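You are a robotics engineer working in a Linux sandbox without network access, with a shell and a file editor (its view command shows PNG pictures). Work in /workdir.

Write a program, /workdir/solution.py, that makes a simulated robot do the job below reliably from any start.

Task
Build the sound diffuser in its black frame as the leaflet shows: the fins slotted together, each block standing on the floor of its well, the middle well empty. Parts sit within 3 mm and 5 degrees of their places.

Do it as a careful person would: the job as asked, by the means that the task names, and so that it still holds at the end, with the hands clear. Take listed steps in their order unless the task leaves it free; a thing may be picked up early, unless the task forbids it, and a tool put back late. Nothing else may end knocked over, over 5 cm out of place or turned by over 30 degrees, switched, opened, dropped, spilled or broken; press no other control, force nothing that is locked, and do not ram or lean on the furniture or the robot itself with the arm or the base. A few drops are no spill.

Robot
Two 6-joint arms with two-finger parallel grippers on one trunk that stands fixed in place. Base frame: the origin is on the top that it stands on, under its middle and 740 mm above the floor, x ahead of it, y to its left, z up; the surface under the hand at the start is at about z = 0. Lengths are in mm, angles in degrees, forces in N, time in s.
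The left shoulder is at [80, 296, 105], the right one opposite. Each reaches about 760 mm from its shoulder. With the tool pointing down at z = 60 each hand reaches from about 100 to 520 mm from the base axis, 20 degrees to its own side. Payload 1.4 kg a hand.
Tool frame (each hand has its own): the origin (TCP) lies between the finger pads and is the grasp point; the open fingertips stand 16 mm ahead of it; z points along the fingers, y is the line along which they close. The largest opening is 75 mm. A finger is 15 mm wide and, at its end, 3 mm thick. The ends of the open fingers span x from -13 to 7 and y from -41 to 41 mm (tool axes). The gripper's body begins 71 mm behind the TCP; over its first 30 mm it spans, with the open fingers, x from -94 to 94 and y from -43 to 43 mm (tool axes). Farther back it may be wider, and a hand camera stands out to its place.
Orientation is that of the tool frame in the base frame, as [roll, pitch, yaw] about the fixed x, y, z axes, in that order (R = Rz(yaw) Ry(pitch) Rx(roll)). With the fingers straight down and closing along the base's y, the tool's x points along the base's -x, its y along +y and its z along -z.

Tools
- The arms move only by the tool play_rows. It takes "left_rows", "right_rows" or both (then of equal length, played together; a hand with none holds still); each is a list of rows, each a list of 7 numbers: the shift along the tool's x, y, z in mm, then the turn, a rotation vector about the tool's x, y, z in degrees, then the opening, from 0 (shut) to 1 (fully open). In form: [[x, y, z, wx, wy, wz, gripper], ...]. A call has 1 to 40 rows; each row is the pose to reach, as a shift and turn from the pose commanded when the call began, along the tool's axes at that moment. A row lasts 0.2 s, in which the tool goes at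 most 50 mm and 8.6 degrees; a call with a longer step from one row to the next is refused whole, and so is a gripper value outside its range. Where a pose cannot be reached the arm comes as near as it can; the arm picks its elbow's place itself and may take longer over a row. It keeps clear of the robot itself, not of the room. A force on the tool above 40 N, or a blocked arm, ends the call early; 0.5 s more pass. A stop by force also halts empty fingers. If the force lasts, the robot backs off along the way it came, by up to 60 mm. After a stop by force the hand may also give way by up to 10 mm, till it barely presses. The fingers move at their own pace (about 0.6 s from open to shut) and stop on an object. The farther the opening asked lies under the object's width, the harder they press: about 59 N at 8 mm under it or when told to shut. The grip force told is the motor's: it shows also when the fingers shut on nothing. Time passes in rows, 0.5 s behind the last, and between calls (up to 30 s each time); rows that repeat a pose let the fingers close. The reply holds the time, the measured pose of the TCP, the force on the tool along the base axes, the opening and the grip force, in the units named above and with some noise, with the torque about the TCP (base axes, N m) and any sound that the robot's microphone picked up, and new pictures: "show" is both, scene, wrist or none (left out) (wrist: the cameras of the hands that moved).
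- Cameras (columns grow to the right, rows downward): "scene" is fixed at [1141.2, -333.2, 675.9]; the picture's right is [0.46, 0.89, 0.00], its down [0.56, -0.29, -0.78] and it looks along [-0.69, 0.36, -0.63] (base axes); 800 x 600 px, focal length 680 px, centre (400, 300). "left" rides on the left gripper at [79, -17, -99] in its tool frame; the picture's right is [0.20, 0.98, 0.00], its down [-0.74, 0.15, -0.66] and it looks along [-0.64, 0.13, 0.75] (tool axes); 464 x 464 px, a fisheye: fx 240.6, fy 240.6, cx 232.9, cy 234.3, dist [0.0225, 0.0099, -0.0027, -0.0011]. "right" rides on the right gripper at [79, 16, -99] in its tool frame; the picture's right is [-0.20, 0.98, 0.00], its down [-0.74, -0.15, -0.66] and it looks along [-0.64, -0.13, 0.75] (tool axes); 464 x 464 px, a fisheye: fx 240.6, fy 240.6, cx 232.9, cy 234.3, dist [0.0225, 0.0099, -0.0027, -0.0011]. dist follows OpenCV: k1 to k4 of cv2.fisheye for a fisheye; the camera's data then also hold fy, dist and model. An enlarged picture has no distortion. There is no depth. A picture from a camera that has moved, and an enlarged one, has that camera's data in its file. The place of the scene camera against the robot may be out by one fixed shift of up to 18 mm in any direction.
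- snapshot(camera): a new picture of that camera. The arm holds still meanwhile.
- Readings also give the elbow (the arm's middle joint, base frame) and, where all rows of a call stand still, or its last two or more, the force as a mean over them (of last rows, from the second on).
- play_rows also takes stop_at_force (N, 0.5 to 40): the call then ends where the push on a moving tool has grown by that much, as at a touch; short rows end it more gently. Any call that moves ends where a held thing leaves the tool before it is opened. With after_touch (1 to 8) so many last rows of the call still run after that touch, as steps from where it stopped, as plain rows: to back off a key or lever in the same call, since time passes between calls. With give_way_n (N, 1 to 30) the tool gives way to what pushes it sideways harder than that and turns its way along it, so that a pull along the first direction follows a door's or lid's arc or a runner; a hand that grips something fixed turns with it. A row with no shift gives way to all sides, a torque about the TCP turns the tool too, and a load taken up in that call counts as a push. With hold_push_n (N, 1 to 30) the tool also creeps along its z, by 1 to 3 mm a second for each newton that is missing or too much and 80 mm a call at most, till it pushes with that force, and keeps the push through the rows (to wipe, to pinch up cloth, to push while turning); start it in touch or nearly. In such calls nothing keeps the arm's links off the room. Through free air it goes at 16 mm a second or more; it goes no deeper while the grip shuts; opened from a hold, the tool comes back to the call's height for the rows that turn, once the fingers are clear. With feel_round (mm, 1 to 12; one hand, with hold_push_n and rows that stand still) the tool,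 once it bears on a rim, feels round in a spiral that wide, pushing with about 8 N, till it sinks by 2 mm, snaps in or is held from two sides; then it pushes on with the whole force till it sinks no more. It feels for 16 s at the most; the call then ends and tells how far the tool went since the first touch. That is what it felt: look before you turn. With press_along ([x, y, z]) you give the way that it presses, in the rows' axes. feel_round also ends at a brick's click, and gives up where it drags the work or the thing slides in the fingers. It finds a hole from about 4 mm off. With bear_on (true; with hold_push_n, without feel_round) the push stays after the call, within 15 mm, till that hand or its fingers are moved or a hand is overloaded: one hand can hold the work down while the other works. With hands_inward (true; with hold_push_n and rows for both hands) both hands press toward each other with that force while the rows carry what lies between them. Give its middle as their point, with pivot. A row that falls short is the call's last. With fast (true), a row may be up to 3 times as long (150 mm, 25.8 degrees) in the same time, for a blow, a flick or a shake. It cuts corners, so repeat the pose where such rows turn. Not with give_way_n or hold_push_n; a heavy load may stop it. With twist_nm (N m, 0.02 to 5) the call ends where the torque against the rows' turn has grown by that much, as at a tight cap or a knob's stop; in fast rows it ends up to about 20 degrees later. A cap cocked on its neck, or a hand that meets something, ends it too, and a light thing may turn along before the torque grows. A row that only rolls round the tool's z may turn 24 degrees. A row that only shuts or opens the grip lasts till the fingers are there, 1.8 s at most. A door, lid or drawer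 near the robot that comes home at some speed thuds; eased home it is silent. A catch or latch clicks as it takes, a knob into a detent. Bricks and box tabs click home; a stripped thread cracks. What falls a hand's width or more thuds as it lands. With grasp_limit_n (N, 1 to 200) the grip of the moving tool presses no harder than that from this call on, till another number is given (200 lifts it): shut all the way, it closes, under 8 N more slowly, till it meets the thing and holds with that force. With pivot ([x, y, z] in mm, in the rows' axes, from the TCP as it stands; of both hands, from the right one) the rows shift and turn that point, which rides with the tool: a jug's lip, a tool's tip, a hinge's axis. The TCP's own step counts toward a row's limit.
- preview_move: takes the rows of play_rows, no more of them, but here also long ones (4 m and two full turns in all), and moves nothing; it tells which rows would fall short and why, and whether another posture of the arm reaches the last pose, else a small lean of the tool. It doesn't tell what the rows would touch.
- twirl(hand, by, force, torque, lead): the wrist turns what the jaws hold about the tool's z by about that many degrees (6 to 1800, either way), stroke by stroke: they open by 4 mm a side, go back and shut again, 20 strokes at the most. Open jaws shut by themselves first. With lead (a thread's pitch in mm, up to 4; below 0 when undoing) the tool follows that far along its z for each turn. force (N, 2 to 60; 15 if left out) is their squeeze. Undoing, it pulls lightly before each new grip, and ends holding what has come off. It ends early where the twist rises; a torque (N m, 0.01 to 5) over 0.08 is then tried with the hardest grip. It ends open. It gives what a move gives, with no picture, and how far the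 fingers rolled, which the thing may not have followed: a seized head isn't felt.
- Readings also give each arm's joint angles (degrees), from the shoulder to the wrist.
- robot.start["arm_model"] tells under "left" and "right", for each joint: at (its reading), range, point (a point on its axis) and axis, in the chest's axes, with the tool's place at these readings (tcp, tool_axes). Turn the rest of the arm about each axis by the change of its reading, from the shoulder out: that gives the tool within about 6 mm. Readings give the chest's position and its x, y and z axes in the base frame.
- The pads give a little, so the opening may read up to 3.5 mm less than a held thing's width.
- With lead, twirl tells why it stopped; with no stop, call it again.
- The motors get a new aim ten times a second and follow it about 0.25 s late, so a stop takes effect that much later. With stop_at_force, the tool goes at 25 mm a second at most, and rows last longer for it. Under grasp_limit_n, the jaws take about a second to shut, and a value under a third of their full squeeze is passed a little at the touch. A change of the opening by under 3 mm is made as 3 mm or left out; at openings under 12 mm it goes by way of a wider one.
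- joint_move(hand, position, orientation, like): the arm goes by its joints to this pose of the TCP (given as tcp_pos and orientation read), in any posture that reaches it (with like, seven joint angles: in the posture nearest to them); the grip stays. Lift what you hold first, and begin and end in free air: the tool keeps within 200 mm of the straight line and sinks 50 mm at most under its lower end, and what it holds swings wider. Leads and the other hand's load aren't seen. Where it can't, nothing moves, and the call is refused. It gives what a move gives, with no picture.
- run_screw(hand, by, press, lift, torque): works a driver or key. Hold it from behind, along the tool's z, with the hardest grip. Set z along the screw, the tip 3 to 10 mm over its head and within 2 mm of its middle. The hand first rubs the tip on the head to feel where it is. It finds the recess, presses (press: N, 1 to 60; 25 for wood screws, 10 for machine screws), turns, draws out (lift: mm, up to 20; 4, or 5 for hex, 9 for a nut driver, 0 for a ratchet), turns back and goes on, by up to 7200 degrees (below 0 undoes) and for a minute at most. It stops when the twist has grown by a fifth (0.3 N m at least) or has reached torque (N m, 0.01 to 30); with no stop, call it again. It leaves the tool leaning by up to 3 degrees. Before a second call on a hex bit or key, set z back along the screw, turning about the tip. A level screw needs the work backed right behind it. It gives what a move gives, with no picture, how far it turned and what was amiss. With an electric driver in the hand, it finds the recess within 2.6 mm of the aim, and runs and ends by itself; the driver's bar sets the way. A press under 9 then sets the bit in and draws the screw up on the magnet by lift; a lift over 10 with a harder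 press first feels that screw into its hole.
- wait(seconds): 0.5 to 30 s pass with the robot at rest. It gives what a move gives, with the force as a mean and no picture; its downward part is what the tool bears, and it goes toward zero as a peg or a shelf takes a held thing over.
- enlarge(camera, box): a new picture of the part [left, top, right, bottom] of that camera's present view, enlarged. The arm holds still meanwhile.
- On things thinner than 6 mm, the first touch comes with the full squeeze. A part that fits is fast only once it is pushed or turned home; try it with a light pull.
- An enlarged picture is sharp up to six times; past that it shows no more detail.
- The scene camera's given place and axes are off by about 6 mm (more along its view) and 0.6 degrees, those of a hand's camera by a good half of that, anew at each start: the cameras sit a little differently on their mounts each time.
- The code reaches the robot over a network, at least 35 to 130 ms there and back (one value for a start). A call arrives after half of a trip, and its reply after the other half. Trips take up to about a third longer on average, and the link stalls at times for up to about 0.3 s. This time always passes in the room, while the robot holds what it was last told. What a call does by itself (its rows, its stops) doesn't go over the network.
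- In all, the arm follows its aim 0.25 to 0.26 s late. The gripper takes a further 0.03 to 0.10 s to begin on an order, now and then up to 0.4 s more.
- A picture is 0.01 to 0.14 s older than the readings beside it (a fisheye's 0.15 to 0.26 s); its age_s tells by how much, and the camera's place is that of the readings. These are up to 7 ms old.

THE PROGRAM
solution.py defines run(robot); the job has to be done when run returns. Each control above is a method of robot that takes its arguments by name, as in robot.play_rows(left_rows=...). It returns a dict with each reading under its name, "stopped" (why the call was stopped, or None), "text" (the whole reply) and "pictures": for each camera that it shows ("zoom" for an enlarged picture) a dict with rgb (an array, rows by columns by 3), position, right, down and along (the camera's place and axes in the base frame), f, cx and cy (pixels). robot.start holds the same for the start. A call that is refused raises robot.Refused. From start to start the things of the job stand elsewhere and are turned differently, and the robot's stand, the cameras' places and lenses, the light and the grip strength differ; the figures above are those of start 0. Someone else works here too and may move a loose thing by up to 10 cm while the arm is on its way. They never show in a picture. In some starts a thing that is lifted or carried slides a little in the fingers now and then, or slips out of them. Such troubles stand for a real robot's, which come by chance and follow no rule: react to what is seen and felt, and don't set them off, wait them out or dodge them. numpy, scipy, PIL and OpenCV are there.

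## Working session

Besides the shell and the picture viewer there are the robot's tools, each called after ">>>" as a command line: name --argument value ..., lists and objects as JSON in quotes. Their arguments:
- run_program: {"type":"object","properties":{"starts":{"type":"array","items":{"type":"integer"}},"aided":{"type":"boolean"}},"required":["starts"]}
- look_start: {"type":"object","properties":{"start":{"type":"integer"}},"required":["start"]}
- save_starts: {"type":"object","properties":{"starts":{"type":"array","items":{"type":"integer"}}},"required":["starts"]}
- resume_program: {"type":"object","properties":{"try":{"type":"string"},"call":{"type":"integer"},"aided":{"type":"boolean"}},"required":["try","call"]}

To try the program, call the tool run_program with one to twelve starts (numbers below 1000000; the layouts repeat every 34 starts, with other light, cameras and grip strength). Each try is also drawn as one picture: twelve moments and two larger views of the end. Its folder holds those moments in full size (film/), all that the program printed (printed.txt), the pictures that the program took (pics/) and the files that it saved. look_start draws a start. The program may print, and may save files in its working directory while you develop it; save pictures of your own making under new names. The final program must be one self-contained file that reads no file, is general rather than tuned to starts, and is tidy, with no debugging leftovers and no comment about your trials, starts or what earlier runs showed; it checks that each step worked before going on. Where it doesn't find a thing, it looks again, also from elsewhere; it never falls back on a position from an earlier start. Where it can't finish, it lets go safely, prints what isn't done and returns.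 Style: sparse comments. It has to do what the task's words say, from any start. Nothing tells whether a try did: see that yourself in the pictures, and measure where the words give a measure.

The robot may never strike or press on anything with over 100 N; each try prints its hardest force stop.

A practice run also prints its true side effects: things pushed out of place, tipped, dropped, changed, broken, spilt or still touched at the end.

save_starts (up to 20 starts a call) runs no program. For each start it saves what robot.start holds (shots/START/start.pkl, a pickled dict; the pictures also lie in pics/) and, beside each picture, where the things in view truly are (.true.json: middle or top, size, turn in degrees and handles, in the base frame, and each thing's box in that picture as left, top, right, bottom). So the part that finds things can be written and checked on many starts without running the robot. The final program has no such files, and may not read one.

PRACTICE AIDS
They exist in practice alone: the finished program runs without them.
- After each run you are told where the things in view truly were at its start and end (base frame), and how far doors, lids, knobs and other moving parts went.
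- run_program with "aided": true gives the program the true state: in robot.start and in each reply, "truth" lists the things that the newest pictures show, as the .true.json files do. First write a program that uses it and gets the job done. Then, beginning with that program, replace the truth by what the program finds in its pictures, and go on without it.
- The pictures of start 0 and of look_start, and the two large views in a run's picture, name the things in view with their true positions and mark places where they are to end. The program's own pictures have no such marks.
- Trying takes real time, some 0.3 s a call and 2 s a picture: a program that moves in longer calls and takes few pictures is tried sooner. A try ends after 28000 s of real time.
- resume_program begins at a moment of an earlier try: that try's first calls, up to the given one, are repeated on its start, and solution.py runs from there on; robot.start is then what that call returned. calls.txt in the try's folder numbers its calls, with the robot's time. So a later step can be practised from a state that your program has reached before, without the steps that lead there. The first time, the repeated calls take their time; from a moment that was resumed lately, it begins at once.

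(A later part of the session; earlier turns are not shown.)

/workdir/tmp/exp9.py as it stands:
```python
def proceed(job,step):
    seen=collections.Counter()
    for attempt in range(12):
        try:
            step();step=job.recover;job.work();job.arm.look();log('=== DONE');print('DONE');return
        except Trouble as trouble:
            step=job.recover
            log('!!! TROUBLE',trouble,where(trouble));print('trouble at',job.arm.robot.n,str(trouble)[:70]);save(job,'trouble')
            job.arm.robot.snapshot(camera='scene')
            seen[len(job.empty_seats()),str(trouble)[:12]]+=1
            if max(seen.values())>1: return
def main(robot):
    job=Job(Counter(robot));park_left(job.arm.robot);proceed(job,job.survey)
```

```bash
cd /workdir && wc -l src/*.py tmp/devrun.py tmp/exp9.py && cat build.sh
```

```text
  199 src/arm.py
   63 src/find.py
  540 src/job.py
   86 src/kin.py
   86 src/shapes.py
   55 src/space.py
  229 src/view.py
  220 src/world.py
  104 tmp/devrun.py
   13 tmp/exp9.py
 1595 total
#!/bin/bash
cd /workdir; rm -f solution.py
for f in kin shapes view world find space arm job; do [ $f != kin ] && printf '\n\n' >> solution.py; cat src/$f.py >> solution.py; done
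cat /dev/null "$@" >> solution.py; python -m py_compile solution.py
```

```bash
cd /workdir && cat src/job.py
```

```text
PATTERN = [['padauk', 'maple', 'walnut', 'bamboo', 'padauk'],
           ['bamboo', 'walnut', None, 'padauk', 'maple'],
           ['walnut', 'maple', 'bamboo', 'maple', 'walnut']]
SEATS = ([('long', planar(0, y * PITCH, 0, FLOOR)) for y in (0.5, -0.5)] +
         [('short', planar(x * PITCH, 0, 90, FLOOR)) for x in (1.5, 0.5, -0.5, -1.5)] +
         [(kind, planar((c - 2) * PITCH, (1 - r) * PITCH, 0, FLOOR))
          for kind in HEIGHT for c in range(4, -1, -1) for r in range(3) if PATTERN[r][c] == kind])
LOOKOUTS = [pose(tool_axes(heading, tilt) @ rot(EX, swing), p) for p, heading, tilt, swing in (
    ((330, -190, 270), -65, -20, -28), ((305, -38, 325), -57, -21, -28), ((520, -90, 250), -60, -15, -42))]
TABLE = (50, 820, -410, 300)
# Seen from the rack: where the frame is out of the hand's way, and where a fin is stood for a new grip.
ASIDE, STAND = planar(-280, -200, -12), planar(-275, -325, -8)
GRIP_DEPTH = {'maple': 13.0, 'bamboo': 15.0, 'padauk': 15.0, 'walnut': 22.0}
NUDGED = (8, 8, 0), (0, 0, 8)
QUARTERS = [planar(0, 0, 90 * k) for k in range(4)]
NOTHING = np.zeros((0, 4))


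def choose(options):
    for option in options:
        return option
    raise Trouble('a place is out of reach')


def upright(T, z=0.0):
    return planar(*T[:2, 3], yaw_of(T), z)


def raised(T, z):
    return moved(T, (0, 0, z))


def radius_of(T):
    return math.dist(T[:2, 3], SHOULDER[:2])


def lying(kind):
    """The pose of a block that lies along x, its middle over the origin."""
    return pose(rot(EY, 90), (-HEIGHT[kind] / 2, 0, BLOCK / 2))


def level_sigmas(T, mm, degrees):
    """Sigmas, along its own axes, of a thing that may shift and turn on a level surface."""
    up = np.rint(np.abs(T[2, :3]))
    return mm * (1 - up), degrees * up


def hold(tilt, x, low):
    """A grip in a thing's own frame: the fingertips stand at x and reach down to the height low."""
    R = tool_axes(0, tilt)
    tips = np.array([(-5, 0, 16), (6, 0, 16)]) @ R.T
    return pose(R, (x - (R @ (-1, 0, 10))[0], 0, low - tips[:, 2].min()))


def middle_hold(tilt):
    """A grip on a fin that keeps the fingers inside its middle well."""
    return hold(tilt, (tilt - 19) / 7, FIN_HEIGHT - 14)


def block_hold(kind, tilt):
    return hold(tilt, 0, HEIGHT[kind] - GRIP_DEPTH[kind])


class Job:
    def __init__(self, robot):
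        start = robot.start
        reading, pic = read_pose(start), start['pictures']['right']
        self.world = World(reading, inv(reading) @ View(pic).T)
        self.world.observe(self.world.view(pic), self.world.hand)
        self.arm = Arm(robot, self.world)
        self.frame = self.rack = self.home = None

    def loose(self, *kinds):
        return [t for t in self.world.things if t.kind in kinds and t.parent in (None, self.rack)]

    def seated(self, *kinds):
        return [t for t in self.world.things if t.kind in kinds and t.parent and t.parent is self.frame]

    def others(self, *things):
        return [t for t in self.world.things if not any(t.rides_on(thing) for thing in things)]

    def missing(self, kind):
        return sum(k == kind for k, _ in SEATS) - sum(t.kind == kind for t in self.world.things)

    def empty_seats(self):
        return [(kind, seat) for kind, seat in SEATS if all(apart(t.T, seat)[0] > 15 for t in self.seated(kind))]

    # Looking

    def try_out(self, view, kind, guesses, mm, degrees, least):
        """Add a thing to the world at the guess that the picture bears out best, if it does."""
        thing = self.world.add(kind, guesses[0], None, 0, 0)
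        quality = []
        for thing.T in guesses:
            quality.append(self.world.fit(view, thing, level_sigmas(thing.T, mm, degrees)).quality)
        T = guesses[np.argmax(quality)]
        if self.world.seek(view, thing, [T], least, level_sigmas(T, mm, degrees)):
            return thing
        self.world.remove(thing)

    def find_frame(self, view, like, hidden):
        if self.frame and self.sees_frame(view):
            return True
        facing = yaw_of(self.frame.T) if self.frame else 0
        guesses = [T @ planar(0, 0, 180 * round((facing - yaw_of(T)) / 180))
                   for _, T in spot(view, like['black'], hidden, (*FRAME_SIZE, RIM), 9, (250, 750, -400, 200))[:4]]
        if guesses and self.frame:
            return self.world.seek(view, self.frame, guesses, 0.44, ((20, 20, 0), (0, 0, 5)))
        if guesses:
            self.frame = self.try_out(view, 'frame', guesses, 20, 5, 0.4)
        return bool(guesses and self.frame)

    def find_rack(self, view, like, hidden):
        for _, T in spot(view, like['fin'], hidden, (110, 215, 30), 9, (600, 900, -300, 200))[:1]:
            self.rack = self.world.add('rack', T @ planar(0, 0, -180 * round(yaw_of(T) / 180)), None, 0, 0)
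            for y in RACK_SLOTS:
                self.world.add('short', planar(0, y, 0, RACK_FLOOR), self.rack, (1, 0.3, 0), 0)
            self.world.seek(view, self.rack, [self.rack.T], 0.2, ((10, 10, 0), (0, 0, 5)))

    def sort_fins(self, view):
        """Tell the long fins in the rack from the short ones by their overhang."""
        like = likeness(view)['fin']
        overhang = [(x, 0, z) for x in (-95, -88, -81, -74) for z in (12, 20, 28)]
        for fin in sorted(self.loose(*LENGTH), key=lambda f: -lookup(view, like, apply(f.place, overhang)).mean())[:2]:
            fin.kind = 'long'
        self.world.observe(view, self.rack)

    def find_blocks(self, view, like, hidden, kind):
        height = HEIGHT[kind]
        spots = spot(view, like[kind], hidden, (BLOCK, BLOCK, height), 3.5, TABLE)
        if self.home is not None:
            spots += [(score, T @ lying(kind)) for score, T in spot(view, like[kind], hidden, (height, BLOCK, BLOCK), 3.5, TABLE)]
        spots.sort(key=lambda s: -s[0])
        middle = (0, 0, height / 2)
        for score, T in spots:
            if score > 0.52 and self.missing(kind) and room([T], np.array([(*middle, 0)]), self.world.things, False) > 12:
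                rivals = [S for s, S in spots if s > 0.7 * score and math.dist(apply(S, middle), apply(T, middle)) < height]
                self.try_out(view, kind, rivals[:3], 5, 8, 0.47)

    def survey(self):
        """Look over the table from several places and find everything anew."""
        arm, world = self.arm, self.world
        arm.lift(max(200 - arm.place[2, 3], 20))
        arm.anchor()
        stale, frame_seen = self.loose(*HEIGHT), False
        for goal in LOOKOUTS:
            if room([goal], arm.outline(), self.others(world.hand)) < 15:
                continue
            arm.travel(goal)
            while stale:
                world.remove(stale.pop())
            view = arm.look()
            if not arm.load:
                world.observe(view, world.hand)
            like, hidden = likeness(view), covered(view, world.bodies([arm.load] if arm.load else []))
            frame_seen |= self.find_frame(view, like, hidden)
            for thing in self.loose('rack', *HEIGHT):
                world.observe(view, thing, 0.3)
            if not self.rack:
                self.find_rack(view, like, hidden)
            if not self.loose('leaflet'):
                score, T = spot_leaflet(view, like['paper'])
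                if score > 0.55:
                    world.add('leaflet', T, None, 0, 0)
            for kind in filter(self.missing, HEIGHT):
                self.find_blocks(view, like, hidden, kind)
        if not (frame_seen and self.rack):
            raise Trouble('the frame or the rack is not to be seen')
        if self.home is None:
            self.sort_fins(view)
            self.home = self.frame.place

    def sees_frame(self, view):
        self.world.loosen(self.frame, (0.4, 0.4, 0), (0, 0, 0.2))
        fit = self.world.best_fit(view, self.frame, NUDGED)
        jumped = fit.doubt and apart(fit.D @ self.frame.place, self.frame.place)[0] > 12
        return not jumped and self.world.accept(view, fit, 0.44)

    def check_frame(self, view):
        if not self.sees_frame(view):
            raise Trouble('the frame is not where it was')

    def check_held(self, view, thing):
        across = np.rint(np.abs(thing.T[1, :3]))
        if not self.world.observe(view, thing, 0.25, (5 * (1 - across), 8 * across), 0.12):
            raise Trouble(f'a {thing.kind} part is not seen in the fingers')

    def watch(self, thing):
        view = self.arm.look()
        self.check_frame(view)
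        self.check_held(view, thing)

    def height_over(self, thing, seat):
        """How far the higher end of a part stands above its seat."""
        half = LENGTH.get(thing.kind, 0) / 2
        return apply(inv(self.frame.place @ seat) @ thing.place, [(-half, 0, 0), (half, 0, 0)])[:, 2].max()

    # Holding

    def shut_on(self, width):
        if not -2.5 < self.arm.grip(0) - width < 4:
            raise Trouble('the fingers missed')

    def attach(self, thing):
        """Note that the fingers have squared and centred a thing between them."""
        T = inv(self.arm.place) @ thing.place
        k = np.abs(T[1, :3]).argmax()
        T = turned(T, np.cross(T[:3, k] * np.sign(T[1, k]), EY), math.degrees(1), (0, 0, 10))
        T = moved(T, (0, -T[1, 3], 0))
        self.world.put(thing, T, self.world.hand, 1.5 - 1.1 * np.eye(3)[k], 0.7)

    def carry(self, thing, T):
        """The pose of the hand at which the held thing stands at T."""
        return T @ inv(thing.T)

    def set_down(self, thing, T, opening):
        arm = self.arm
        goal = self.carry(thing, T)
        arm.line(raised(goal, 15), raised(goal, -2), mm=5, learn=0)
        if arm.place[2, 3] > goal[2, 3] + 14:
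            arm.lift(30)
            raise Trouble('something is in the way')
        left = moved(T, (thing.place - T)[:3, 3] * (1, 1, 0))
        arm.grip(opening)
        self.world.leave(thing, left, *level_sigmas(T, 1.5, 1.5))

    # Blocks

    def block_grips(self, block, poses, gap, wanted):
        """For each tilt, the cost and the turn of the best grip with which a block goes through these poses."""
        flips = np.eye(4), pose(rot(EX, 180), (0, 0, HEIGHT[block.kind]))
        others, best = self.others(block), {}
        for tilt, flip, quarter in itertools.product(range(0, 135, 5), flips, QUARTERS):
            way = [T @ flip @ quarter @ block_hold(block.kind, tilt) for T in poses]
            T, top = way[-1], (poses[-1] @ flip)[2, 2]
            if top > -0.5 and abs(T[2, 1]) < 0.5 and T[2, 2] < -0.3 and easy(way):
                clear = room(rise(T, T[2, 3] + 110, 22), hand_points(gap), others)
                q, stretch = joints(T)
                cost = abs(q[5]) / 8 + abs(q[4] - 90) / 3 + 5 * max(wanted - clear, 0) + max(30 - stretch, 0) / 2
                if clear > 0 and cost < best.get(tilt, (math.inf,))[0]:
                    best[tilt] = cost, flip @ quarter
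        return best

    def pick_grips(self, block):
        return self.block_grips(block, [raised(block.place, 30), block.place], 56, 8)

    def take_block(self, block, picks, places):
        """Lift a block with the best grip that also serves where it goes. Gives the turn that it will have there."""
        arm = self.arm
        tilt = min(picks.keys() & places.keys(), key=lambda t: picks[t][0] + places[t][0] + abs(t - 10) / 2)
        grip = picks[tilt][1] @ block_hold(block.kind, tilt)
        arm.opening = 58
        arm.travel(within_reach(raised(block.place @ grip, 40)))
        if not self.world.observe(arm.look(), block, 0.5, level_sigmas(block.place, 8, 8)):
            raise Trouble(f'a {block.kind} block is not where it was')
        arm.line(raised(block.place @ grip, 22), block.place @ grip, mm=8)
        self.shut_on(BLOCK)
        self.attach(block)
        arm.lift(25)
        return places[tilt][1] @ inv(picks[tilt][1])

    def free_spots(self, block, cloud, laid):
        """Places for a block on the table, outside that cloud, the roomiest first."""
        others, body = self.others(block), balls(shell(block.kind))
        spots = [planar(x, y, math.degrees(math.atan2(y - SHOULDER[1], x - SHOULDER[0]))) @ laid
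                 for x in range(150, 700, 15) for y in np.arange((self.rack.place @ STAND)[1, 3], 150, 15)]

        def merit(T):
            free = min(room([T], body, others, False), room([np.eye(4)], cloud, [Thing(block.kind, T)], False) + 20)
            return min(free, 45) - abs(radius_of(T) - 300) / 40

        return sorted((T for T in spots if 200 < radius_of(T) < 570), key=merit, reverse=True)[:60:4]

    def put_block(self, block, T):
        self.arm.travel(self.carry(block, raised(T, 25)))
        self.check_held(self.arm.look(), block)
        self.set_down(block, T, 52)
        self.arm.lift(35)

    def set_aside(self, block, cloud=NOTHING):
        """Stand a block at a free place. One that lies and can't be stood up at once is laid where it can."""
        picks = self.pick_grips(block)
        for laid in (np.eye(4), QUARTERS[1] @ lying(block.kind)) if picks else ():
            for T in self.free_spots(block, cloud, laid):
                places = self.block_grips(block, [raised(T, 25), T], 52, 6)
                if picks.keys() & places.keys():
                    self.put_block(block, T @ self.take_block(block, picks, places))
                    return True
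        return False

    def way_in(self, seat):
        """Poses of a block, seen from its seat: leaning, it dips into the well, slides against the fins there and is righted."""
        def beside(d):
            return max([HEIGHT[t.kind] for t in self.seated(*HEIGHT) if math.dist(t.T[:3, 3], seat[:3, 3] + PITCH * d) < 15] + [44])

        inner = np.r_[np.abs(seat[:2, 3]) < (1.5 * PITCH, 0.5 * PITCH), False]
        side = np.where(inner, [1 if beside(e) < beside(-e) else -1 for e in (EX, EY, EZ)], -np.sign(seat[:3, 3])) * (1, 1, 0)
        hover = max(map(beside, (EX, -EX, EY, -EY))) + 12
        steps = ((0, -4, hover, 0), (0, -4, 42, 7), (-3.5, -4, 38, 7), (-3.5, -4, 27, 7), (5.5, 5, 27, 7), (4, 4, 22, 1.5),
                 (1, 1, 12, 0), (0, 0, -8, 0))
        return [moved(turned(np.eye(4), np.cross(EZ, side * inner), lean, side * BLOCK / 2), side * np.where(inner, a, b) + z * EZ)
                for a, b, z, lean in steps]

    def seat_block(self, block, seat, turn):
        arm, way = self.arm, self.way_in(seat)

        def at(step, shift=(0, 0, 0)):
            return self.carry(block, self.frame.place @ seat @ moved(step, shift) @ turn)

        arm.travel(at(way[0]), 10)
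        for shift, yaw in (((0, 0, 0), 0), ((1.5, 1.5, -2), 1.5), ((-1.5, -1.5, -2), -1.5)):
            self.watch(block)
            arm.line(at(way[0], (0, 0, -6)), at(way[1]), mm=6, learn=0)
            self.watch(block)
            arm.line(*(at(planar(0, 0, yaw) @ step, shift) for step in way[2:]), mm=2.5, learn=0)
            self.watch(block)
            if self.height_over(block, seat) < 6:
                return self.release(block, seat, 46)
            arm.line(raised(arm.place, 15), at(way[0]), mm=8)
        raise Trouble(f'a {block.kind} block does not go in')

    def release(self, part, seat, opening):
        self.arm.line(self.arm.place, learn=0)
        self.arm.grip(opening)
        self.world.put(part, seat, self.frame, 0.3, 0.3)
        self.arm.lift(40)

    def fill_well(self, kind, seat):
        blocks = sorted(self.loose(kind), key=lambda b: radius_of(b.place))
        way = [self.frame.place @ seat @ step for step in self.way_in(seat)[:-1] + [np.eye(4)]]
        places = self.block_grips(blocks[0], way, 44, 3)
        for block in blocks:
            picks = self.pick_grips(block)
            if picks.keys() & places.keys():
                return self.seat_block(block, seat, self.take_block(block, picks, places))
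        if self.frame_astray():
            return self.move_frame(self.rack.place @ ASIDE)
        around = sorted(self.loose(*HEIGHT), key=lambda b: apart(b.place, blocks[0].place)[0])
        if not any(map(self.set_aside, around[:4])):
            raise Trouble(f'a {kind} block is out of reach')

    # The frame

    def frame_astray(self):
        mm, degrees = apart(self.frame.place, self.rack.place @ ASIDE)
        return mm > 22 or degrees > 7

    def handles(self):
        """Grips on the frame's wall or on a part in it, with what they hold and its width."""
        for tilt in range(10, 56, 5):
            yield planar(0, 6 - FRAME_SIZE[1] / 2) @ hold(tilt, 0, FLOOR + 5), self.frame, 12
            for fin in self.seated('long'):
                yield fin.T @ middle_hold(tilt), fin, 4
            for block, quarter in itertools.product(self.seated(*HEIGHT), QUARTERS):
                yield block.T @ quarter @ block_hold(block.kind, tilt), block, BLOCK

    def clear(self, cloud):
        """Move the blocks that stand in this cloud of balls."""
        cloud = cloud[cloud[:, 2] - cloud[:, 3] < HEIGHT['walnut'] + 15]
        for block in self.loose(*HEIGHT):
            if room([np.eye(4)], cloud, [block], False) < 8 and not self.set_aside(block, cloud):
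                raise Trouble(f'a {block.kind} block is in the way')

    def move_frame(self, goal):
        arm, frame = self.arm, self.frame
        way = [frame.place] + between(frame.place, goal, 25, 6)
        grip, width = choose((grip, width) for grip, part, width in self.handles()
                             if easy([raised(T @ grip, z) for T in (frame.place, goal) for z in (0, 40)])
                             and room([frame.place @ grip], hand_points(width + 14), [t for t in self.seated(*SHAPES) if t is not part]) > 3)
        self.clear(np.vstack([self.fin_space(), swept(way, balls(shell('frame'))), swept([T @ grip for T in way], hand_points(width))]))
        arm.opening = width + 18
        arm.travel(raised(frame.place @ grip, 40))
        self.check_frame(arm.look())
        arm.line(raised(frame.place @ grip, 20), frame.place @ grip, mm=8)
        self.shut_on(width)
        held, shift = inv(arm.place) @ frame.place, (goal - frame.place)[:3, 3]
        arm.line(moved(goal, 9 * shift / np.linalg.norm(shift) - EZ) @ inv(held), mm=8, learn=0)
        self.world.leave(frame, upright(arm.place @ held), (4, 4, 0), (0, 0, 4))
        arm.grip(width + 14)
        arm.lift(60)
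        self.check_frame(arm.look())

    # Fins

    def fin_ways(self, fin):
        """Poses of the hand: a skew pinch on the corner of a fin, where that has drawn it into reach, and the grip that lifts it."""
        half = LENGTH[fin.kind] / 2
        grip = hold(53, 17 - half, 14)
        pull = choose(d for d in range(0, 120, 3) if easy([fin.place @ planar(-d, 0) @ grip], 4))
        if pull == 0:
            return [fin.place @ grip]

        def pinch(R, depth, down):
            return fin.place @ pose(R, (depth - half, 0, FIN_HEIGHT - down) - 16 * R[:, 2])

        for depth, skew, tilt in itertools.product((10, 8, 6), range(0, 19, 2), range(61, 54, -1)):
            # With this roll the fingertip's edge lies flat on the fin, which then does not jam in its groove.
            R = rot(EX, skew / math.tan(math.radians(tilt)) + min(skew, 2)) @ tool_axes(skew, tilt)
            first = pinch(R, depth, 7.5)
            if apply(first, CAMERA)[2] > 21.5 and easy([first], 3):
                return [first, pinch(rot(EY, 1) @ R, depth - pull - 5, 9), fin.place @ planar(-pull - 3, 0) @ grip]
        raise Trouble('a fin is out of reach')

    def stand_space(self, kind, stand):
        poses = [stand @ hold(54, x - LENGTH[kind] / 2, 13) for x in (5, 35, 65)]
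        return np.vstack([swept(poses, hand_points(24)), swept([stand], balls(shell(kind)) + (0, 0, 0, 20))])

    def fin_space(self):
        """Balls that fill the room which the hand needs till all fins are out of the rack."""
        clouds = [NOTHING]
        for fin in self.loose(*LENGTH):
            if fin.parent:
                poses = [moved(T, (-back, 0, 0)) for T in self.fin_ways(fin) for back in (0, 22)]
                clouds += [swept(poses, hand_points(24)), self.stand_space(fin.kind, self.rack.place @ STAND)]
        return np.vstack(clouds)

    def draw_fin(self, fin):
        """Take a fin from the rack by its end."""
        arm, world = self.arm, self.world
        arm.opening = 24
        arm.travel(moved(self.fin_ways(fin)[0], (-22, 0, 22)))
        view = arm.look()
        world.observe(view, self.rack)
        if not world.observe(view, fin):
            raise Trouble('a fin is not where it was')
        first, *draw = self.fin_ways(fin)
        arm.line(moved(first, (-12, 0, 4)), first, mm=5, learn=0)
        arm.settle(first)
        while draw:
            self.shut_on(4)
            start = arm.place
            arm.line(draw[0], mm=5, learn=0)
            drawn = (arm.place - start)[:3, 3] @ fin.place[:3, 0]
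            world.put(fin, fin.T @ planar(drawn, 0), self.rack, (2, 0.5, 2), (1, 2, 0.5))
            self.shut_on(4)
            arm.grip(14)
            if drawn > -3:
                raise Trouble('a fin sticks in the rack')
            first, *draw = self.fin_ways(fin)
            arm.line(first, mm=4, learn=0)
        self.shut_on(4)
        self.attach(fin)
        arm.line(moved(arm.place, (-20, 0, 50)), learn=0)

    def stand_fin(self, fin, stand):
        self.arm.travel(self.carry(fin, raised(stand, 30)))
        self.set_down(fin, stand, 13)

    def grip_middle(self, fin, seat):
        """Take a fin that stands on the table by its middle."""
        arm, world = self.arm, self.world
        grip = choose(g for g in map(middle_hold, range(10, 54, 2))
                      if easy([raised(T @ g, z) for T in (fin.place, self.frame.place @ seat) for z in (0, 55)], 7))
        if arm.opening != 13:
            arm.opening = 30
            arm.travel(within_reach(raised(fin.place @ grip, 35)))
            if not world.observe(arm.look(), fin, 0.35, NUDGED):
                raise Trouble('a fin is not where it was')
        for _ in range(3):
            arm.line(moved(fin.place @ grip, (-15, 0, -4 if arm.opening == 13 else 16)), fin.place @ grip, mm=6)
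            self.shut_on(4)
            self.attach(fin)
            view = arm.look()
            self.check_frame(view)
            if not world.seek(view, fin, [fin.T @ planar(x, 0) for x in range(-15, 16, 3)], 0.3, ((1, 0, 0), 0)):
                raise Trouble('a fin is not seen in the fingers')
            if abs((inv(fin.T) - grip)[0, 3]) < 4:
                return arm.lift(30)
            arm.grip(13)
            world.leave(fin, upright(fin.place), (1, 1, 0), (0, 0, 1))
        raise Trouble('the fingers miss the middle of a fin')

    def seat_fin(self, fin, seat):
        """Dip the near end into its groove, draw it against the groove's back, level the fin and push it down."""
        arm = self.arm
        lean, clear, dip, back = (3, 24, 12, 2) if fin.kind == 'long' else (6, 41, 19, 1.2)

        def at(x, z, pitch):
            return self.carry(fin, self.frame.place @ seat @ pose(rot(EY, -pitch), (x, 0, z)))

        arm.travel(within_reach(at(back, clear + 14, lean)), 10)
        for x in (0, -2.5, 2.5, -5):
            self.watch(fin)
            arm.line(at(x + back, clear + 4, lean), at(x + back, dip, lean), mm=4, learn=0)
            self.watch(fin)
            arm.line(at(x - 5, dip, lean), at(x - 4, 9, 0), at(x, -9, 0), mm=2.5, learn=0)
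            self.watch(fin)
            if self.height_over(fin, seat) < 4:
                return self.release(fin, seat, 16)
            arm.line(raised(arm.place, 20), within_reach(at(back, clear + 14, lean)), mm=8)
        raise Trouble('a fin does not go in')

    def fill_grooves(self, kind, seat):
        if self.frame_astray():
            self.move_frame(self.rack.place @ ASIDE)
        self.clear(self.fin_space())
        fin = min(self.loose(kind), key=lambda f: (f.parent is not None, f.place[1, 3]))
        if fin.parent:
            self.draw_fin(fin)
            self.stand_fin(fin, self.rack.place @ STAND)
        self.grip_middle(fin, seat)
        self.seat_fin(fin, seat)

    # The whole job

    def put_down(self, thing):
        """Leave the held thing at a free place on the table."""
        arm, others = self.arm, self.others(thing)
        if thing.kind in LENGTH:
            drag = [Thing('frame', T) for T in between(self.frame.place, self.rack.place @ ASIDE, 25, 6)]
            stands = [self.rack.place @ moved(STAND, (x, y, 0)) for x in (0, -40, 40) for y in range(0, 320, 20)]
            self.stand_fin(thing, max((T for T in stands if easy([self.carry(thing, T)])), key=lambda T: min(
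                room([np.eye(4)], self.stand_space(thing.kind, T), others + drag, False), 5)))
            arm.grip(24)
            return arm.lift(45)
        turns = [flip @ quarter for flip in (np.eye(4), pose(rot(EX, 180), (0, 0, HEIGHT[thing.kind]))) for quarter in QUARTERS]
        places = (T @ turn for laid in (np.eye(4), lying(thing.kind)) for T in self.free_spots(thing, NOTHING, laid) for turn in turns)
        self.put_block(thing, choose(T for T in places if easy([self.carry(thing, raised(T, z)) for z in (0, 25)])
                                     and room([self.carry(thing, T)], hand_points(52), others) > 3))

    def recover(self):
        arm = self.arm
        if arm.load and arm.grip(0) < 1.5:
            self.world.remove(arm.load)
        if not arm.load:
            arm.grip(min(max(self.world.gap + 12, 24), OPEN))
        self.survey()
        if arm.load:
            self.put_down(arm.load)

    def work(self):
        while self.empty_seats():
            kind, seat = self.empty_seats()[0]
            if not self.loose(kind):
                raise Trouble(f'no {kind} part is to be seen')
            (self.fill_grooves if kind in LENGTH else self.fill_well)(kind, seat)
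        mm, degrees = apart(self.frame.place, self.home)
        if mm > 30 or degrees > 15:
            self.move_frame(self.home)
        self.arm.travel(LOOKOUTS[0])
```

```bash
cd /workdir && cat src/arm.py src/world.py
```

```text
MIRROR = np.diag([1.0, -1, 1, 1])
OPEN = 75.0


class Trouble(Exception):
    """A step did not work."""


def read_pose(reply, hand='right'):
    return pose(Rotation.from_euler('xyz', reply[hand + '_orientation'], degrees=True).as_matrix(), reply[hand + '_tcp_pos'])


def moved(T, d):
    return pose(None, d) @ T


def turned(T, axis, degrees, point):
    return pose(None, point) @ pose(rot(axis, degrees)) @ pose(None, -np.asarray(point)) @ T


def apart(A, B):
    return np.linalg.norm(A[:3, 3] - B[:3, 3]), np.linalg.norm(rotvec(A[:3, :3].T @ B[:3, :3]))


def between(A, B, mm=8.0, degrees=4.0):
    """Poses on the straight way from A to B, without A."""
    w = rotvec(B[:3, :3] @ A[:3, :3].T)
    n = math.ceil(max(*np.array(apart(A, B)) / (mm, degrees), 0.1))
    return [pose(rot(w, k / n) @ A[:3, :3], A[:3, 3] + (B[:3, 3] - A[:3, 3]) * k / n) for k in range(1, n + 1)]


def sweep(a, b, mm=28.0, degrees=5.5):
    """Postures on the way by the joints from a to b, without a."""
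    n = 1
    while True:
        way = [a + (b - a) * k / n for k in range(n + 1)]
        poses = [chain(q)[0] for q in way]
        worst = np.max([np.array(apart(A, B)) / (mm, degrees) for A, B in zip(poses, poses[1:])])
        if worst <= 1:
            return way[1:]
        n = max(n + 1, int(n * worst))


def rows_for(start, poses, opening):
    steps = [inv(start) @ T for T in poses]
    return [[float(v) for v in (*S[:3, 3], *rotvec(S[:3, :3]), opening / OPEN)] for S in steps]


def within_reach(T):
    """The pose nearest to T, leaning outward and drawn in as far as the arm needs."""
    for _ in range(60):
        q, stretch = joints(T)
        out = rot(EZ, q[0]) @ EX
        if stretch < 6:
            T = moved(T, -6 * out)
        elif q[3] > 82:
            T = turned(T, np.cross(out, EZ), 2, T[:3, 3])
        else:
            break
    return T


def rise(T, height, step=15.0):
    """Poses from T straight up to that height, leaning as the arm needs."""
    lift = max(height - T[2, 3], 0)
    return [T] + [within_reach(moved(T, (0, 0, z))) for z in np.linspace(0, lift, 1 + math.ceil(lift / step))[1:]]


def easy(poses, stretch=10.0):
    """Whether the arm reaches these poses with something to spare."""
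    return all(left > stretch and (q > LOW + 6).all() and (q < HIGH - 6).all() and cramp(T, q) > 12
               for T, (q, left) in zip(poses, map(joints, poses)))


def park_left(robot):
    """Raise the idle left hand above everything on the table."""
    start = read_pose(robot.start, 'left')
    x, y, z = start[:3, 3]
    way = [joints(MIRROR @ start @ MIRROR)[0]]
    for p, tilt in (((min(x, 300), -y, z + 25), 10), ((300, -300, 320), 40), ((360, -320, 400), 55)):
        way += sweep(way[-1], joints(within_reach(pose(tool_axes(0, tilt), p)))[0])
    robot.play_rows(left_rows=rows_for(start, [MIRROR @ chain(q)[0] @ MIRROR for q in way[1:]], OPEN))


class Arm:
    """The right arm. Friction makes each joint trail its aim, so the aim leads by what was last found."""

    def __init__(self, robot, world):
        self.robot, self.world, self.reply = robot, world, robot.start
        self.aim, self.opening = world.q.copy(), OPEN
        self.lead = np.array([[-0.25, -0.9, -0.75, -0.5, -0.45, -0.33], [0.25, 0.9, 0.4, 0.7, 0.45, 0.33]])

    @property
    def place(self):
        return self.world.hand.place

    @property
    def load(self):
        return next((t for t in self.world.things if t.parent is self.world.hand), None)

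    def outline(self):
        """Balls round the hand and its load, in the tool frame."""
        load = [balls(apply(self.load.T, shell(self.load.kind)))] if self.load else []
        return np.vstack([hand_points(round(max(self.world.gap, self.opening)))] + load)

    def call(self, control, **arguments):
        try:
            self.reply = getattr(self.robot, control)(**arguments)
        except self.robot.Refused as refusal:
            raise Trouble(str(refusal))
        self.world.follow(read_pose(self.reply))
        self.world.gap = self.reply['right_finger_gap']
        return self.reply

    def anchor(self):
        """Give the arm an absolute aim where it stands, in free air."""
        T = self.world.reading
        angles = Rotation.from_matrix(T[:3, :3]).as_euler('xyz', degrees=True)
        aim = self.world.q.copy()
        self.call('joint_move', hand='right', position=T[:3, 3].tolist(), orientation=angles.tolist())
        self.aim = aim

    def play(self, aims, **how):
        way = [self.aim]
        for q in aims:
            way += sweep(way[-1], q, 47, 8.2)
        while len(way) > 1:
            part, way = way[1:41], way[40:]
            rows = rows_for(chain(self.aim)[0], [chain(q)[0] for q in part], self.opening)
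            reply = self.call('play_rows', right_rows=rows, **how)
            if reply['stopped'] or 'right hand out of reach' in reply['text']:
                self.aim = self.world.q.copy()
                raise Trouble(reply['stopped'] or 'the arm fell short')
            self.aim = part[-1]

    def run(self, way, learn=0.2, **how):
        """Bring the readings through these postures."""
        aims, last = [], self.world.q
        slack, travel = np.clip(self.aim - last, *(1.4 * self.lead)), np.zeros(6)
        for q in way:
            step = np.where(np.abs(q - last) > 0.12, q - last, 0)
            travel = np.where(step * travel < 0, 0, travel) + step
            slack = np.where(step, self.lead[np.int32(step > 0), range(6)], slack)
            last = last + step
            aims.append(last + slack)
        for q in way[:-1]:
            self.world.pass_by(q)
        self.play(aims, **how)
        gain = learn * (np.abs(travel) > 1.5)
        self.lead[np.int32(travel > 0), range(6)] += gain * np.clip(last - self.world.q, -0.5, 0.5)

    def reaches(self, T):
        q = self.world.readings_for(T)
        return joints(T)[1] > 0 and (q > LOW).all() and (q < HIGH).all() and cramp(T, q) > 0

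    def posture(self, T):
        if not self.reaches(T):
            raise Trouble('a pose is out of reach')
        return self.world.readings_for(T)

    def line(self, *poses, mm=12.0, **how):
        way, last = [], self.place
        for T in poses:
            way, last = way + between(last, T, mm), T
        self.run([self.posture(T) for T in way], **how)

    def settle(self, T, mm=2.0):
        """Urge on the joints that have stuck short of the pose."""
        for _ in range(2):
            if apart(self.place, T)[0] > mm:
                miss, slack = self.posture(T) - self.world.q, self.aim - self.world.q
                self.play([self.aim + np.where(np.abs(miss) > 0.1, miss - np.where(miss * slack < 0, 1.5 * slack, 0), 0)])

    def lift(self, mm):
        self.line(*rise(self.place, self.place[2, 3] + mm)[1:], mm=16, learn=0)

    def travel(self, goal, margin=16.0):
        """Go up, over and down again, as low as keeps the hand and its load clear of everything."""
        world, start, shape = self.world, self.place, self.outline()
        others = [t for t in world.things if t is not self.load]
        for least in (margin, 3):
            for height in np.arange(min(start[2, 3], goal[2, 3]), 420, 15):
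                up, down = rise(start, height), rise(goal, height)[::-1]
                if not all(map(self.reaches, up[1:] + down)):
                    break
                over = sweep(world.readings_for(up[-1]), world.readings_for(down[0]))
                poses = [world.base @ chain(q + world.basis @ world.errors)[0] for q in over]
                if room([up[-1]] + poses, shape, others) > least and min(map(cramp, poses, over)) > 5:
                    return self.run([self.posture(T) for T in up[1:]] + over + [self.posture(T) for T in down[1:]])
        raise Trouble('there is no free way')

    def grip(self, opening):
        self.opening = opening
        self.play([self.aim])
        return self.world.gap

    def look(self):
        self.play([self.aim], show='wrist')
        return self.world.view(self.reply['pictures']['right'])
def adjoint(T):
    return about(T[:3, 3]) @ np.kron(np.eye(2), T[:3, :3])


def planar(x, y, yaw=0.0, z=0.0):
    return pose(rot(EZ, yaw), (x, y, z))


def yaw_of(T):
    return math.degrees(math.atan2(T[1, 0], T[0, 0]))


def untwist(T):
    return np.r_[T[:3, 3], np.radians(rotvec(T[:3, :3]))]


def variances(mm, degrees):
    return np.r_[np.ones(3) * mm, np.ones(3) * np.radians(degrees)] ** 2


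def error_basis(q, play):
    """How far each joint truly stands from its reading: per offset, per give under weight and per backlash."""
    T, axes, points = chain(q)
    masses = [((points[1] + points[2]) / 2, 1.5), ((points[2] + points[3]) / 2, 1.0), (points[3], 0.45),
              (points[4], 0.4), (apply(T, (-44, 0, -100)), 0.7)]
    torque = [sum(m * np.cross(p - points[i], -0.00981 * EZ) @ axes[i] for p, m in masses[max(i - 1, 0):]) for i in range(6)]
    return np.hstack([np.eye(6), np.diag(torque)[:, 1:], np.diag(-play)[:, [0, 4]]])


class Thing:
    """Something rigid at T in its parent's frame, or in the base frame if it has none."""

    def __init__(self, kind, T, parent=None):
        self.kind, self.T, self.parent, self.slot = kind, T, parent, None

    @property
    def place(self):
        return self.T if self.parent is None else self.parent.place @ self.T

    def rides_on(self, other):
        return self is other or self.parent is not None and self.parent.rides_on(other)


class World:
    """A Kalman filter over the arm's errors, the hand camera's mount and the places of all things."""

    WANDER = variances(1.1, 0.22)
    BIAS = 0.3

    def __init__(self, reading, mount):
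        self.errors = np.r_[np.zeros(6), 0.03, 0.3, 0, 0, 0, 0.14, 0.07]
        self.P = np.diag(np.r_[0.01, 1.5, 2.5, 2, 1.5, 2, 0.1, 0.35, 0.5, 0.4, 0.4, 0.05, 0.05] ** 2)
        self.nodes, self.things, self.spare = [], [], []
        self.reading, self.gap = reading, 75.0
        self.q, self.play = joints(reading)[0], np.zeros(6)
        self.stand = self.add('stand', planar(*SHOULDER[:2]), None, (0, 0, 6), (0.7, 0.9, 0))
        self.flange = Thing('flange', reading, self.stand)
        self.hand = self.add('hand', np.eye(4), self.flange, 0.9, 0.18)
        self.camera = self.add('camera', mount, self.hand, (3, 3, 5), 0.3)
        self.follow(reading)

    def add(self, kind, T, parent, mm, degrees):
        thing = Thing(kind, T, parent)
        if not self.spare:
            self.spare.append(slice(len(self.P), len(self.P) + 6))
            self.P = np.pad(self.P, (0, 6))
        thing.slot = self.spare.pop()
        self.nodes.append(thing)
        if kind in SHAPES:
            self.things.append(thing)
        self.put(thing, T, parent, mm, degrees)
        return thing

    def remove(self, thing):
        self.things.remove(thing)
        self.nodes.remove(thing)
        self.spare.append(thing.slot)

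    def put(self, thing, T, parent, mm, degrees):
        """Give a thing a new place, with sigmas along its own axes."""
        thing.T, thing.parent = T, parent
        self.P[thing.slot] = self.P[:, thing.slot] = 0
        self.loosen(thing, mm, degrees)

    def leave(self, thing, T, mm, degrees):
        """The hand has left a thing on the table at T, so the thing shares the hand's error."""
        self.put(thing, T, None, 0, 0)
        share = np.diag(np.concatenate((mm, degrees)) > 0) @ adjoint(inv(T)) @ self.jacobian(self.hand)
        self.P[thing.slot] = share @ self.P
        self.P[:, thing.slot] = self.P @ share.T
        self.loosen(thing, mm, degrees)

    def loosen(self, thing, mm, degrees):
        self.P[thing.slot, thing.slot] += np.diag(variances(mm, degrees))

    def pass_by(self, q):
        self.play = np.clip(self.play + (q - self.q) / 0.14, -1, 1)
        self.q = q

    def follow(self, reading):
        """Take in a new reading of the tool's pose."""
        step = inv(self.reading) @ reading
        way = np.linalg.norm(step[:3, 3]) + 3 * np.linalg.norm(rotvec(step[:3, :3]))
        keep, s = math.exp(-way / 200 - 0.05 * min(way / 3, 1)), self.hand.slot
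        self.hand.T = twist(keep * untwist(self.hand.T))
        self.P[s] *= keep
        self.P[:, s] *= keep
        self.P[s, s] += (1 - keep ** 2) * np.diag(self.WANDER)
        self.reading = reading
        self.pass_by(joints(reading)[0])
        self.basis = error_basis(self.q, self.play)
        self.place_flange()

    def place_flange(self):
        T, axes, points = chain(self.q + self.basis @ self.errors)
        self.base = self.stand.T @ planar(*-SHOULDER[:2])
        self.flange.T = planar(*-SHOULDER[:2]) @ T
        self.arm_jacobian = adjoint(self.base) @ np.radians(np.vstack([np.cross(points, axes).T, axes.T])) @ self.basis

    def readings_for(self, T):
        """The joint readings at which the tool truly stands at T, with the backlash as it lies now."""
        keep = math.exp(-np.linalg.norm(T[:3, 3] - self.hand.place[:3, 3]) / 200)
        q = true = joints(inv(self.base) @ T @ twist(-keep * untwist(self.hand.T)))[0]
        for _ in range(2):
            q = true - error_basis(q, self.play) @ self.errors
        return q

    def jacobian(self, thing):
        J = np.zeros((6, len(self.P)))
        while thing is not None:
            if thing is self.flange:
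                J[:, :len(self.errors)] = self.arm_jacobian
            else:
                J[:, thing.slot] = adjoint(thing.place)
            thing = thing.parent
        return J

    def shift(self, x):
        self.errors = self.errors + x[:len(self.errors)]
        for node in self.nodes:
            node.T = node.T @ twist(x[node.slot])
        self.place_flange()

    def view(self, pic):
        view = View(pic)
        view.T = self.camera.place
        return view

    def bodies(self, things=None):
        return [(t.place, SHAPES[t.kind], MATERIAL[t.kind]) for t in (self.things if things is None else things)] + [
            (self.hand.place, hand_solids(self.gap, 1.0), 'hand')]

    def noise(self, view, T, solids):
        """What it does to a fit that a body's edges all lie a part of a pixel off."""
        corners = apply(T, np.concatenate([s.corners for s in solids]))
        ray = corners.mean(0) - view.T[:3, 3]
        far, size = np.linalg.norm(ray), np.linalg.norm(corners.std(0))
        mm = self.BIAS * far / view.f
        axes = np.linalg.svd(ray[None])[2].T
        return spread(pose(axes, corners.mean(0)), (mm * far / size, mm, mm), math.degrees(mm / size))

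    def fit(self, view, thing, doubt=None):
        """Fit a thing, with what rides on it, to the picture. The belief stays as it is."""
        view.T = self.camera.place
        if thing is self.hand:
            bodies, moving = [(thing.place, tip_solids(self.gap), 'black')], [0]
        else:
            bodies = self.bodies()
            moving = [i for i, t in enumerate(self.things) if t.rides_on(thing)]
        H = self.jacobian(thing) - self.jacobian(self.camera)
        noise = self.noise(view, *bodies[moving[0]][:2])
        S = H @ self.P @ H.T + noise
        if doubt is not None:
            S = S + spread(thing.place, *doubt)
        fit = Fit(view, bodies, moving, S)
        fit.thing, fit.noise, fit.doubt = thing, noise, doubt
        return fit

    def believe(self, fit):
        thing, I = fit.thing, np.eye(6)
        if fit.doubt is not None:
            self.loosen(thing, *fit.doubt)
        seen = inv(self.camera.place) @ fit.D @ thing.place
        blur = adjoint(fit.D @ thing.place).T @ np.linalg.inv(I + fit.info @ fit.noise)
        info, pull = blur @ fit.info @ adjoint(fit.D @ thing.place), blur @ fit.pull
        done = np.zeros(len(self.P))
        for _ in range(4):
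            H = adjoint(inv(thing.place)) @ (self.jacobian(thing) - self.jacobian(self.camera))
            gain = self.P @ H.T @ np.linalg.inv(I + info @ H @ self.P @ H.T)
            miss = untwist(inv(thing.place) @ self.camera.place @ seen)
            step = gain @ (pull + info @ (miss + H @ done)) - done
            self.shift(step)
            done += step
        self.P = self.P - gain @ info @ H @ self.P
        self.P = (self.P + self.P.T) / 2

    def best_fit(self, view, thing, doubt=None, gain=0.03):
        """With a doubt, the thing may have moved by so much, if that fits better by the gain."""
        fits = [self.fit(view, thing)] + ([self.fit(view, thing, doubt)] if doubt else [])
        return max(fits, key=lambda f: f.quality - gain * bool(f.doubt))

    def accept(self, view, fit, least):
        if fit.quality > least:
            self.believe(fit)
        view.T = self.camera.place
        return fit.quality > least

    def observe(self, view, thing, least=0.25, doubt=None, gain=0.03):
        return self.accept(view, self.best_fit(view, thing, doubt, gain), least)

    def seek(self, view, thing, guesses, least, doubt=None):
        """Take in a thing that stands near one of these places in its parent's frame."""
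        old, fits = thing.T, []
        for thing.T in guesses:
            fits.append((self.fit(view, thing, doubt), thing.T))
        fit, T = max(fits, key=lambda f: f[0].quality)
        thing.T = T if fit.quality > least else old
        # A guess comes from the picture, so it must tell nothing about the arm.
        fit.doubt = doubt and tuple(5 * np.array(d) for d in doubt)
        return self.accept(view, fit, least)
```

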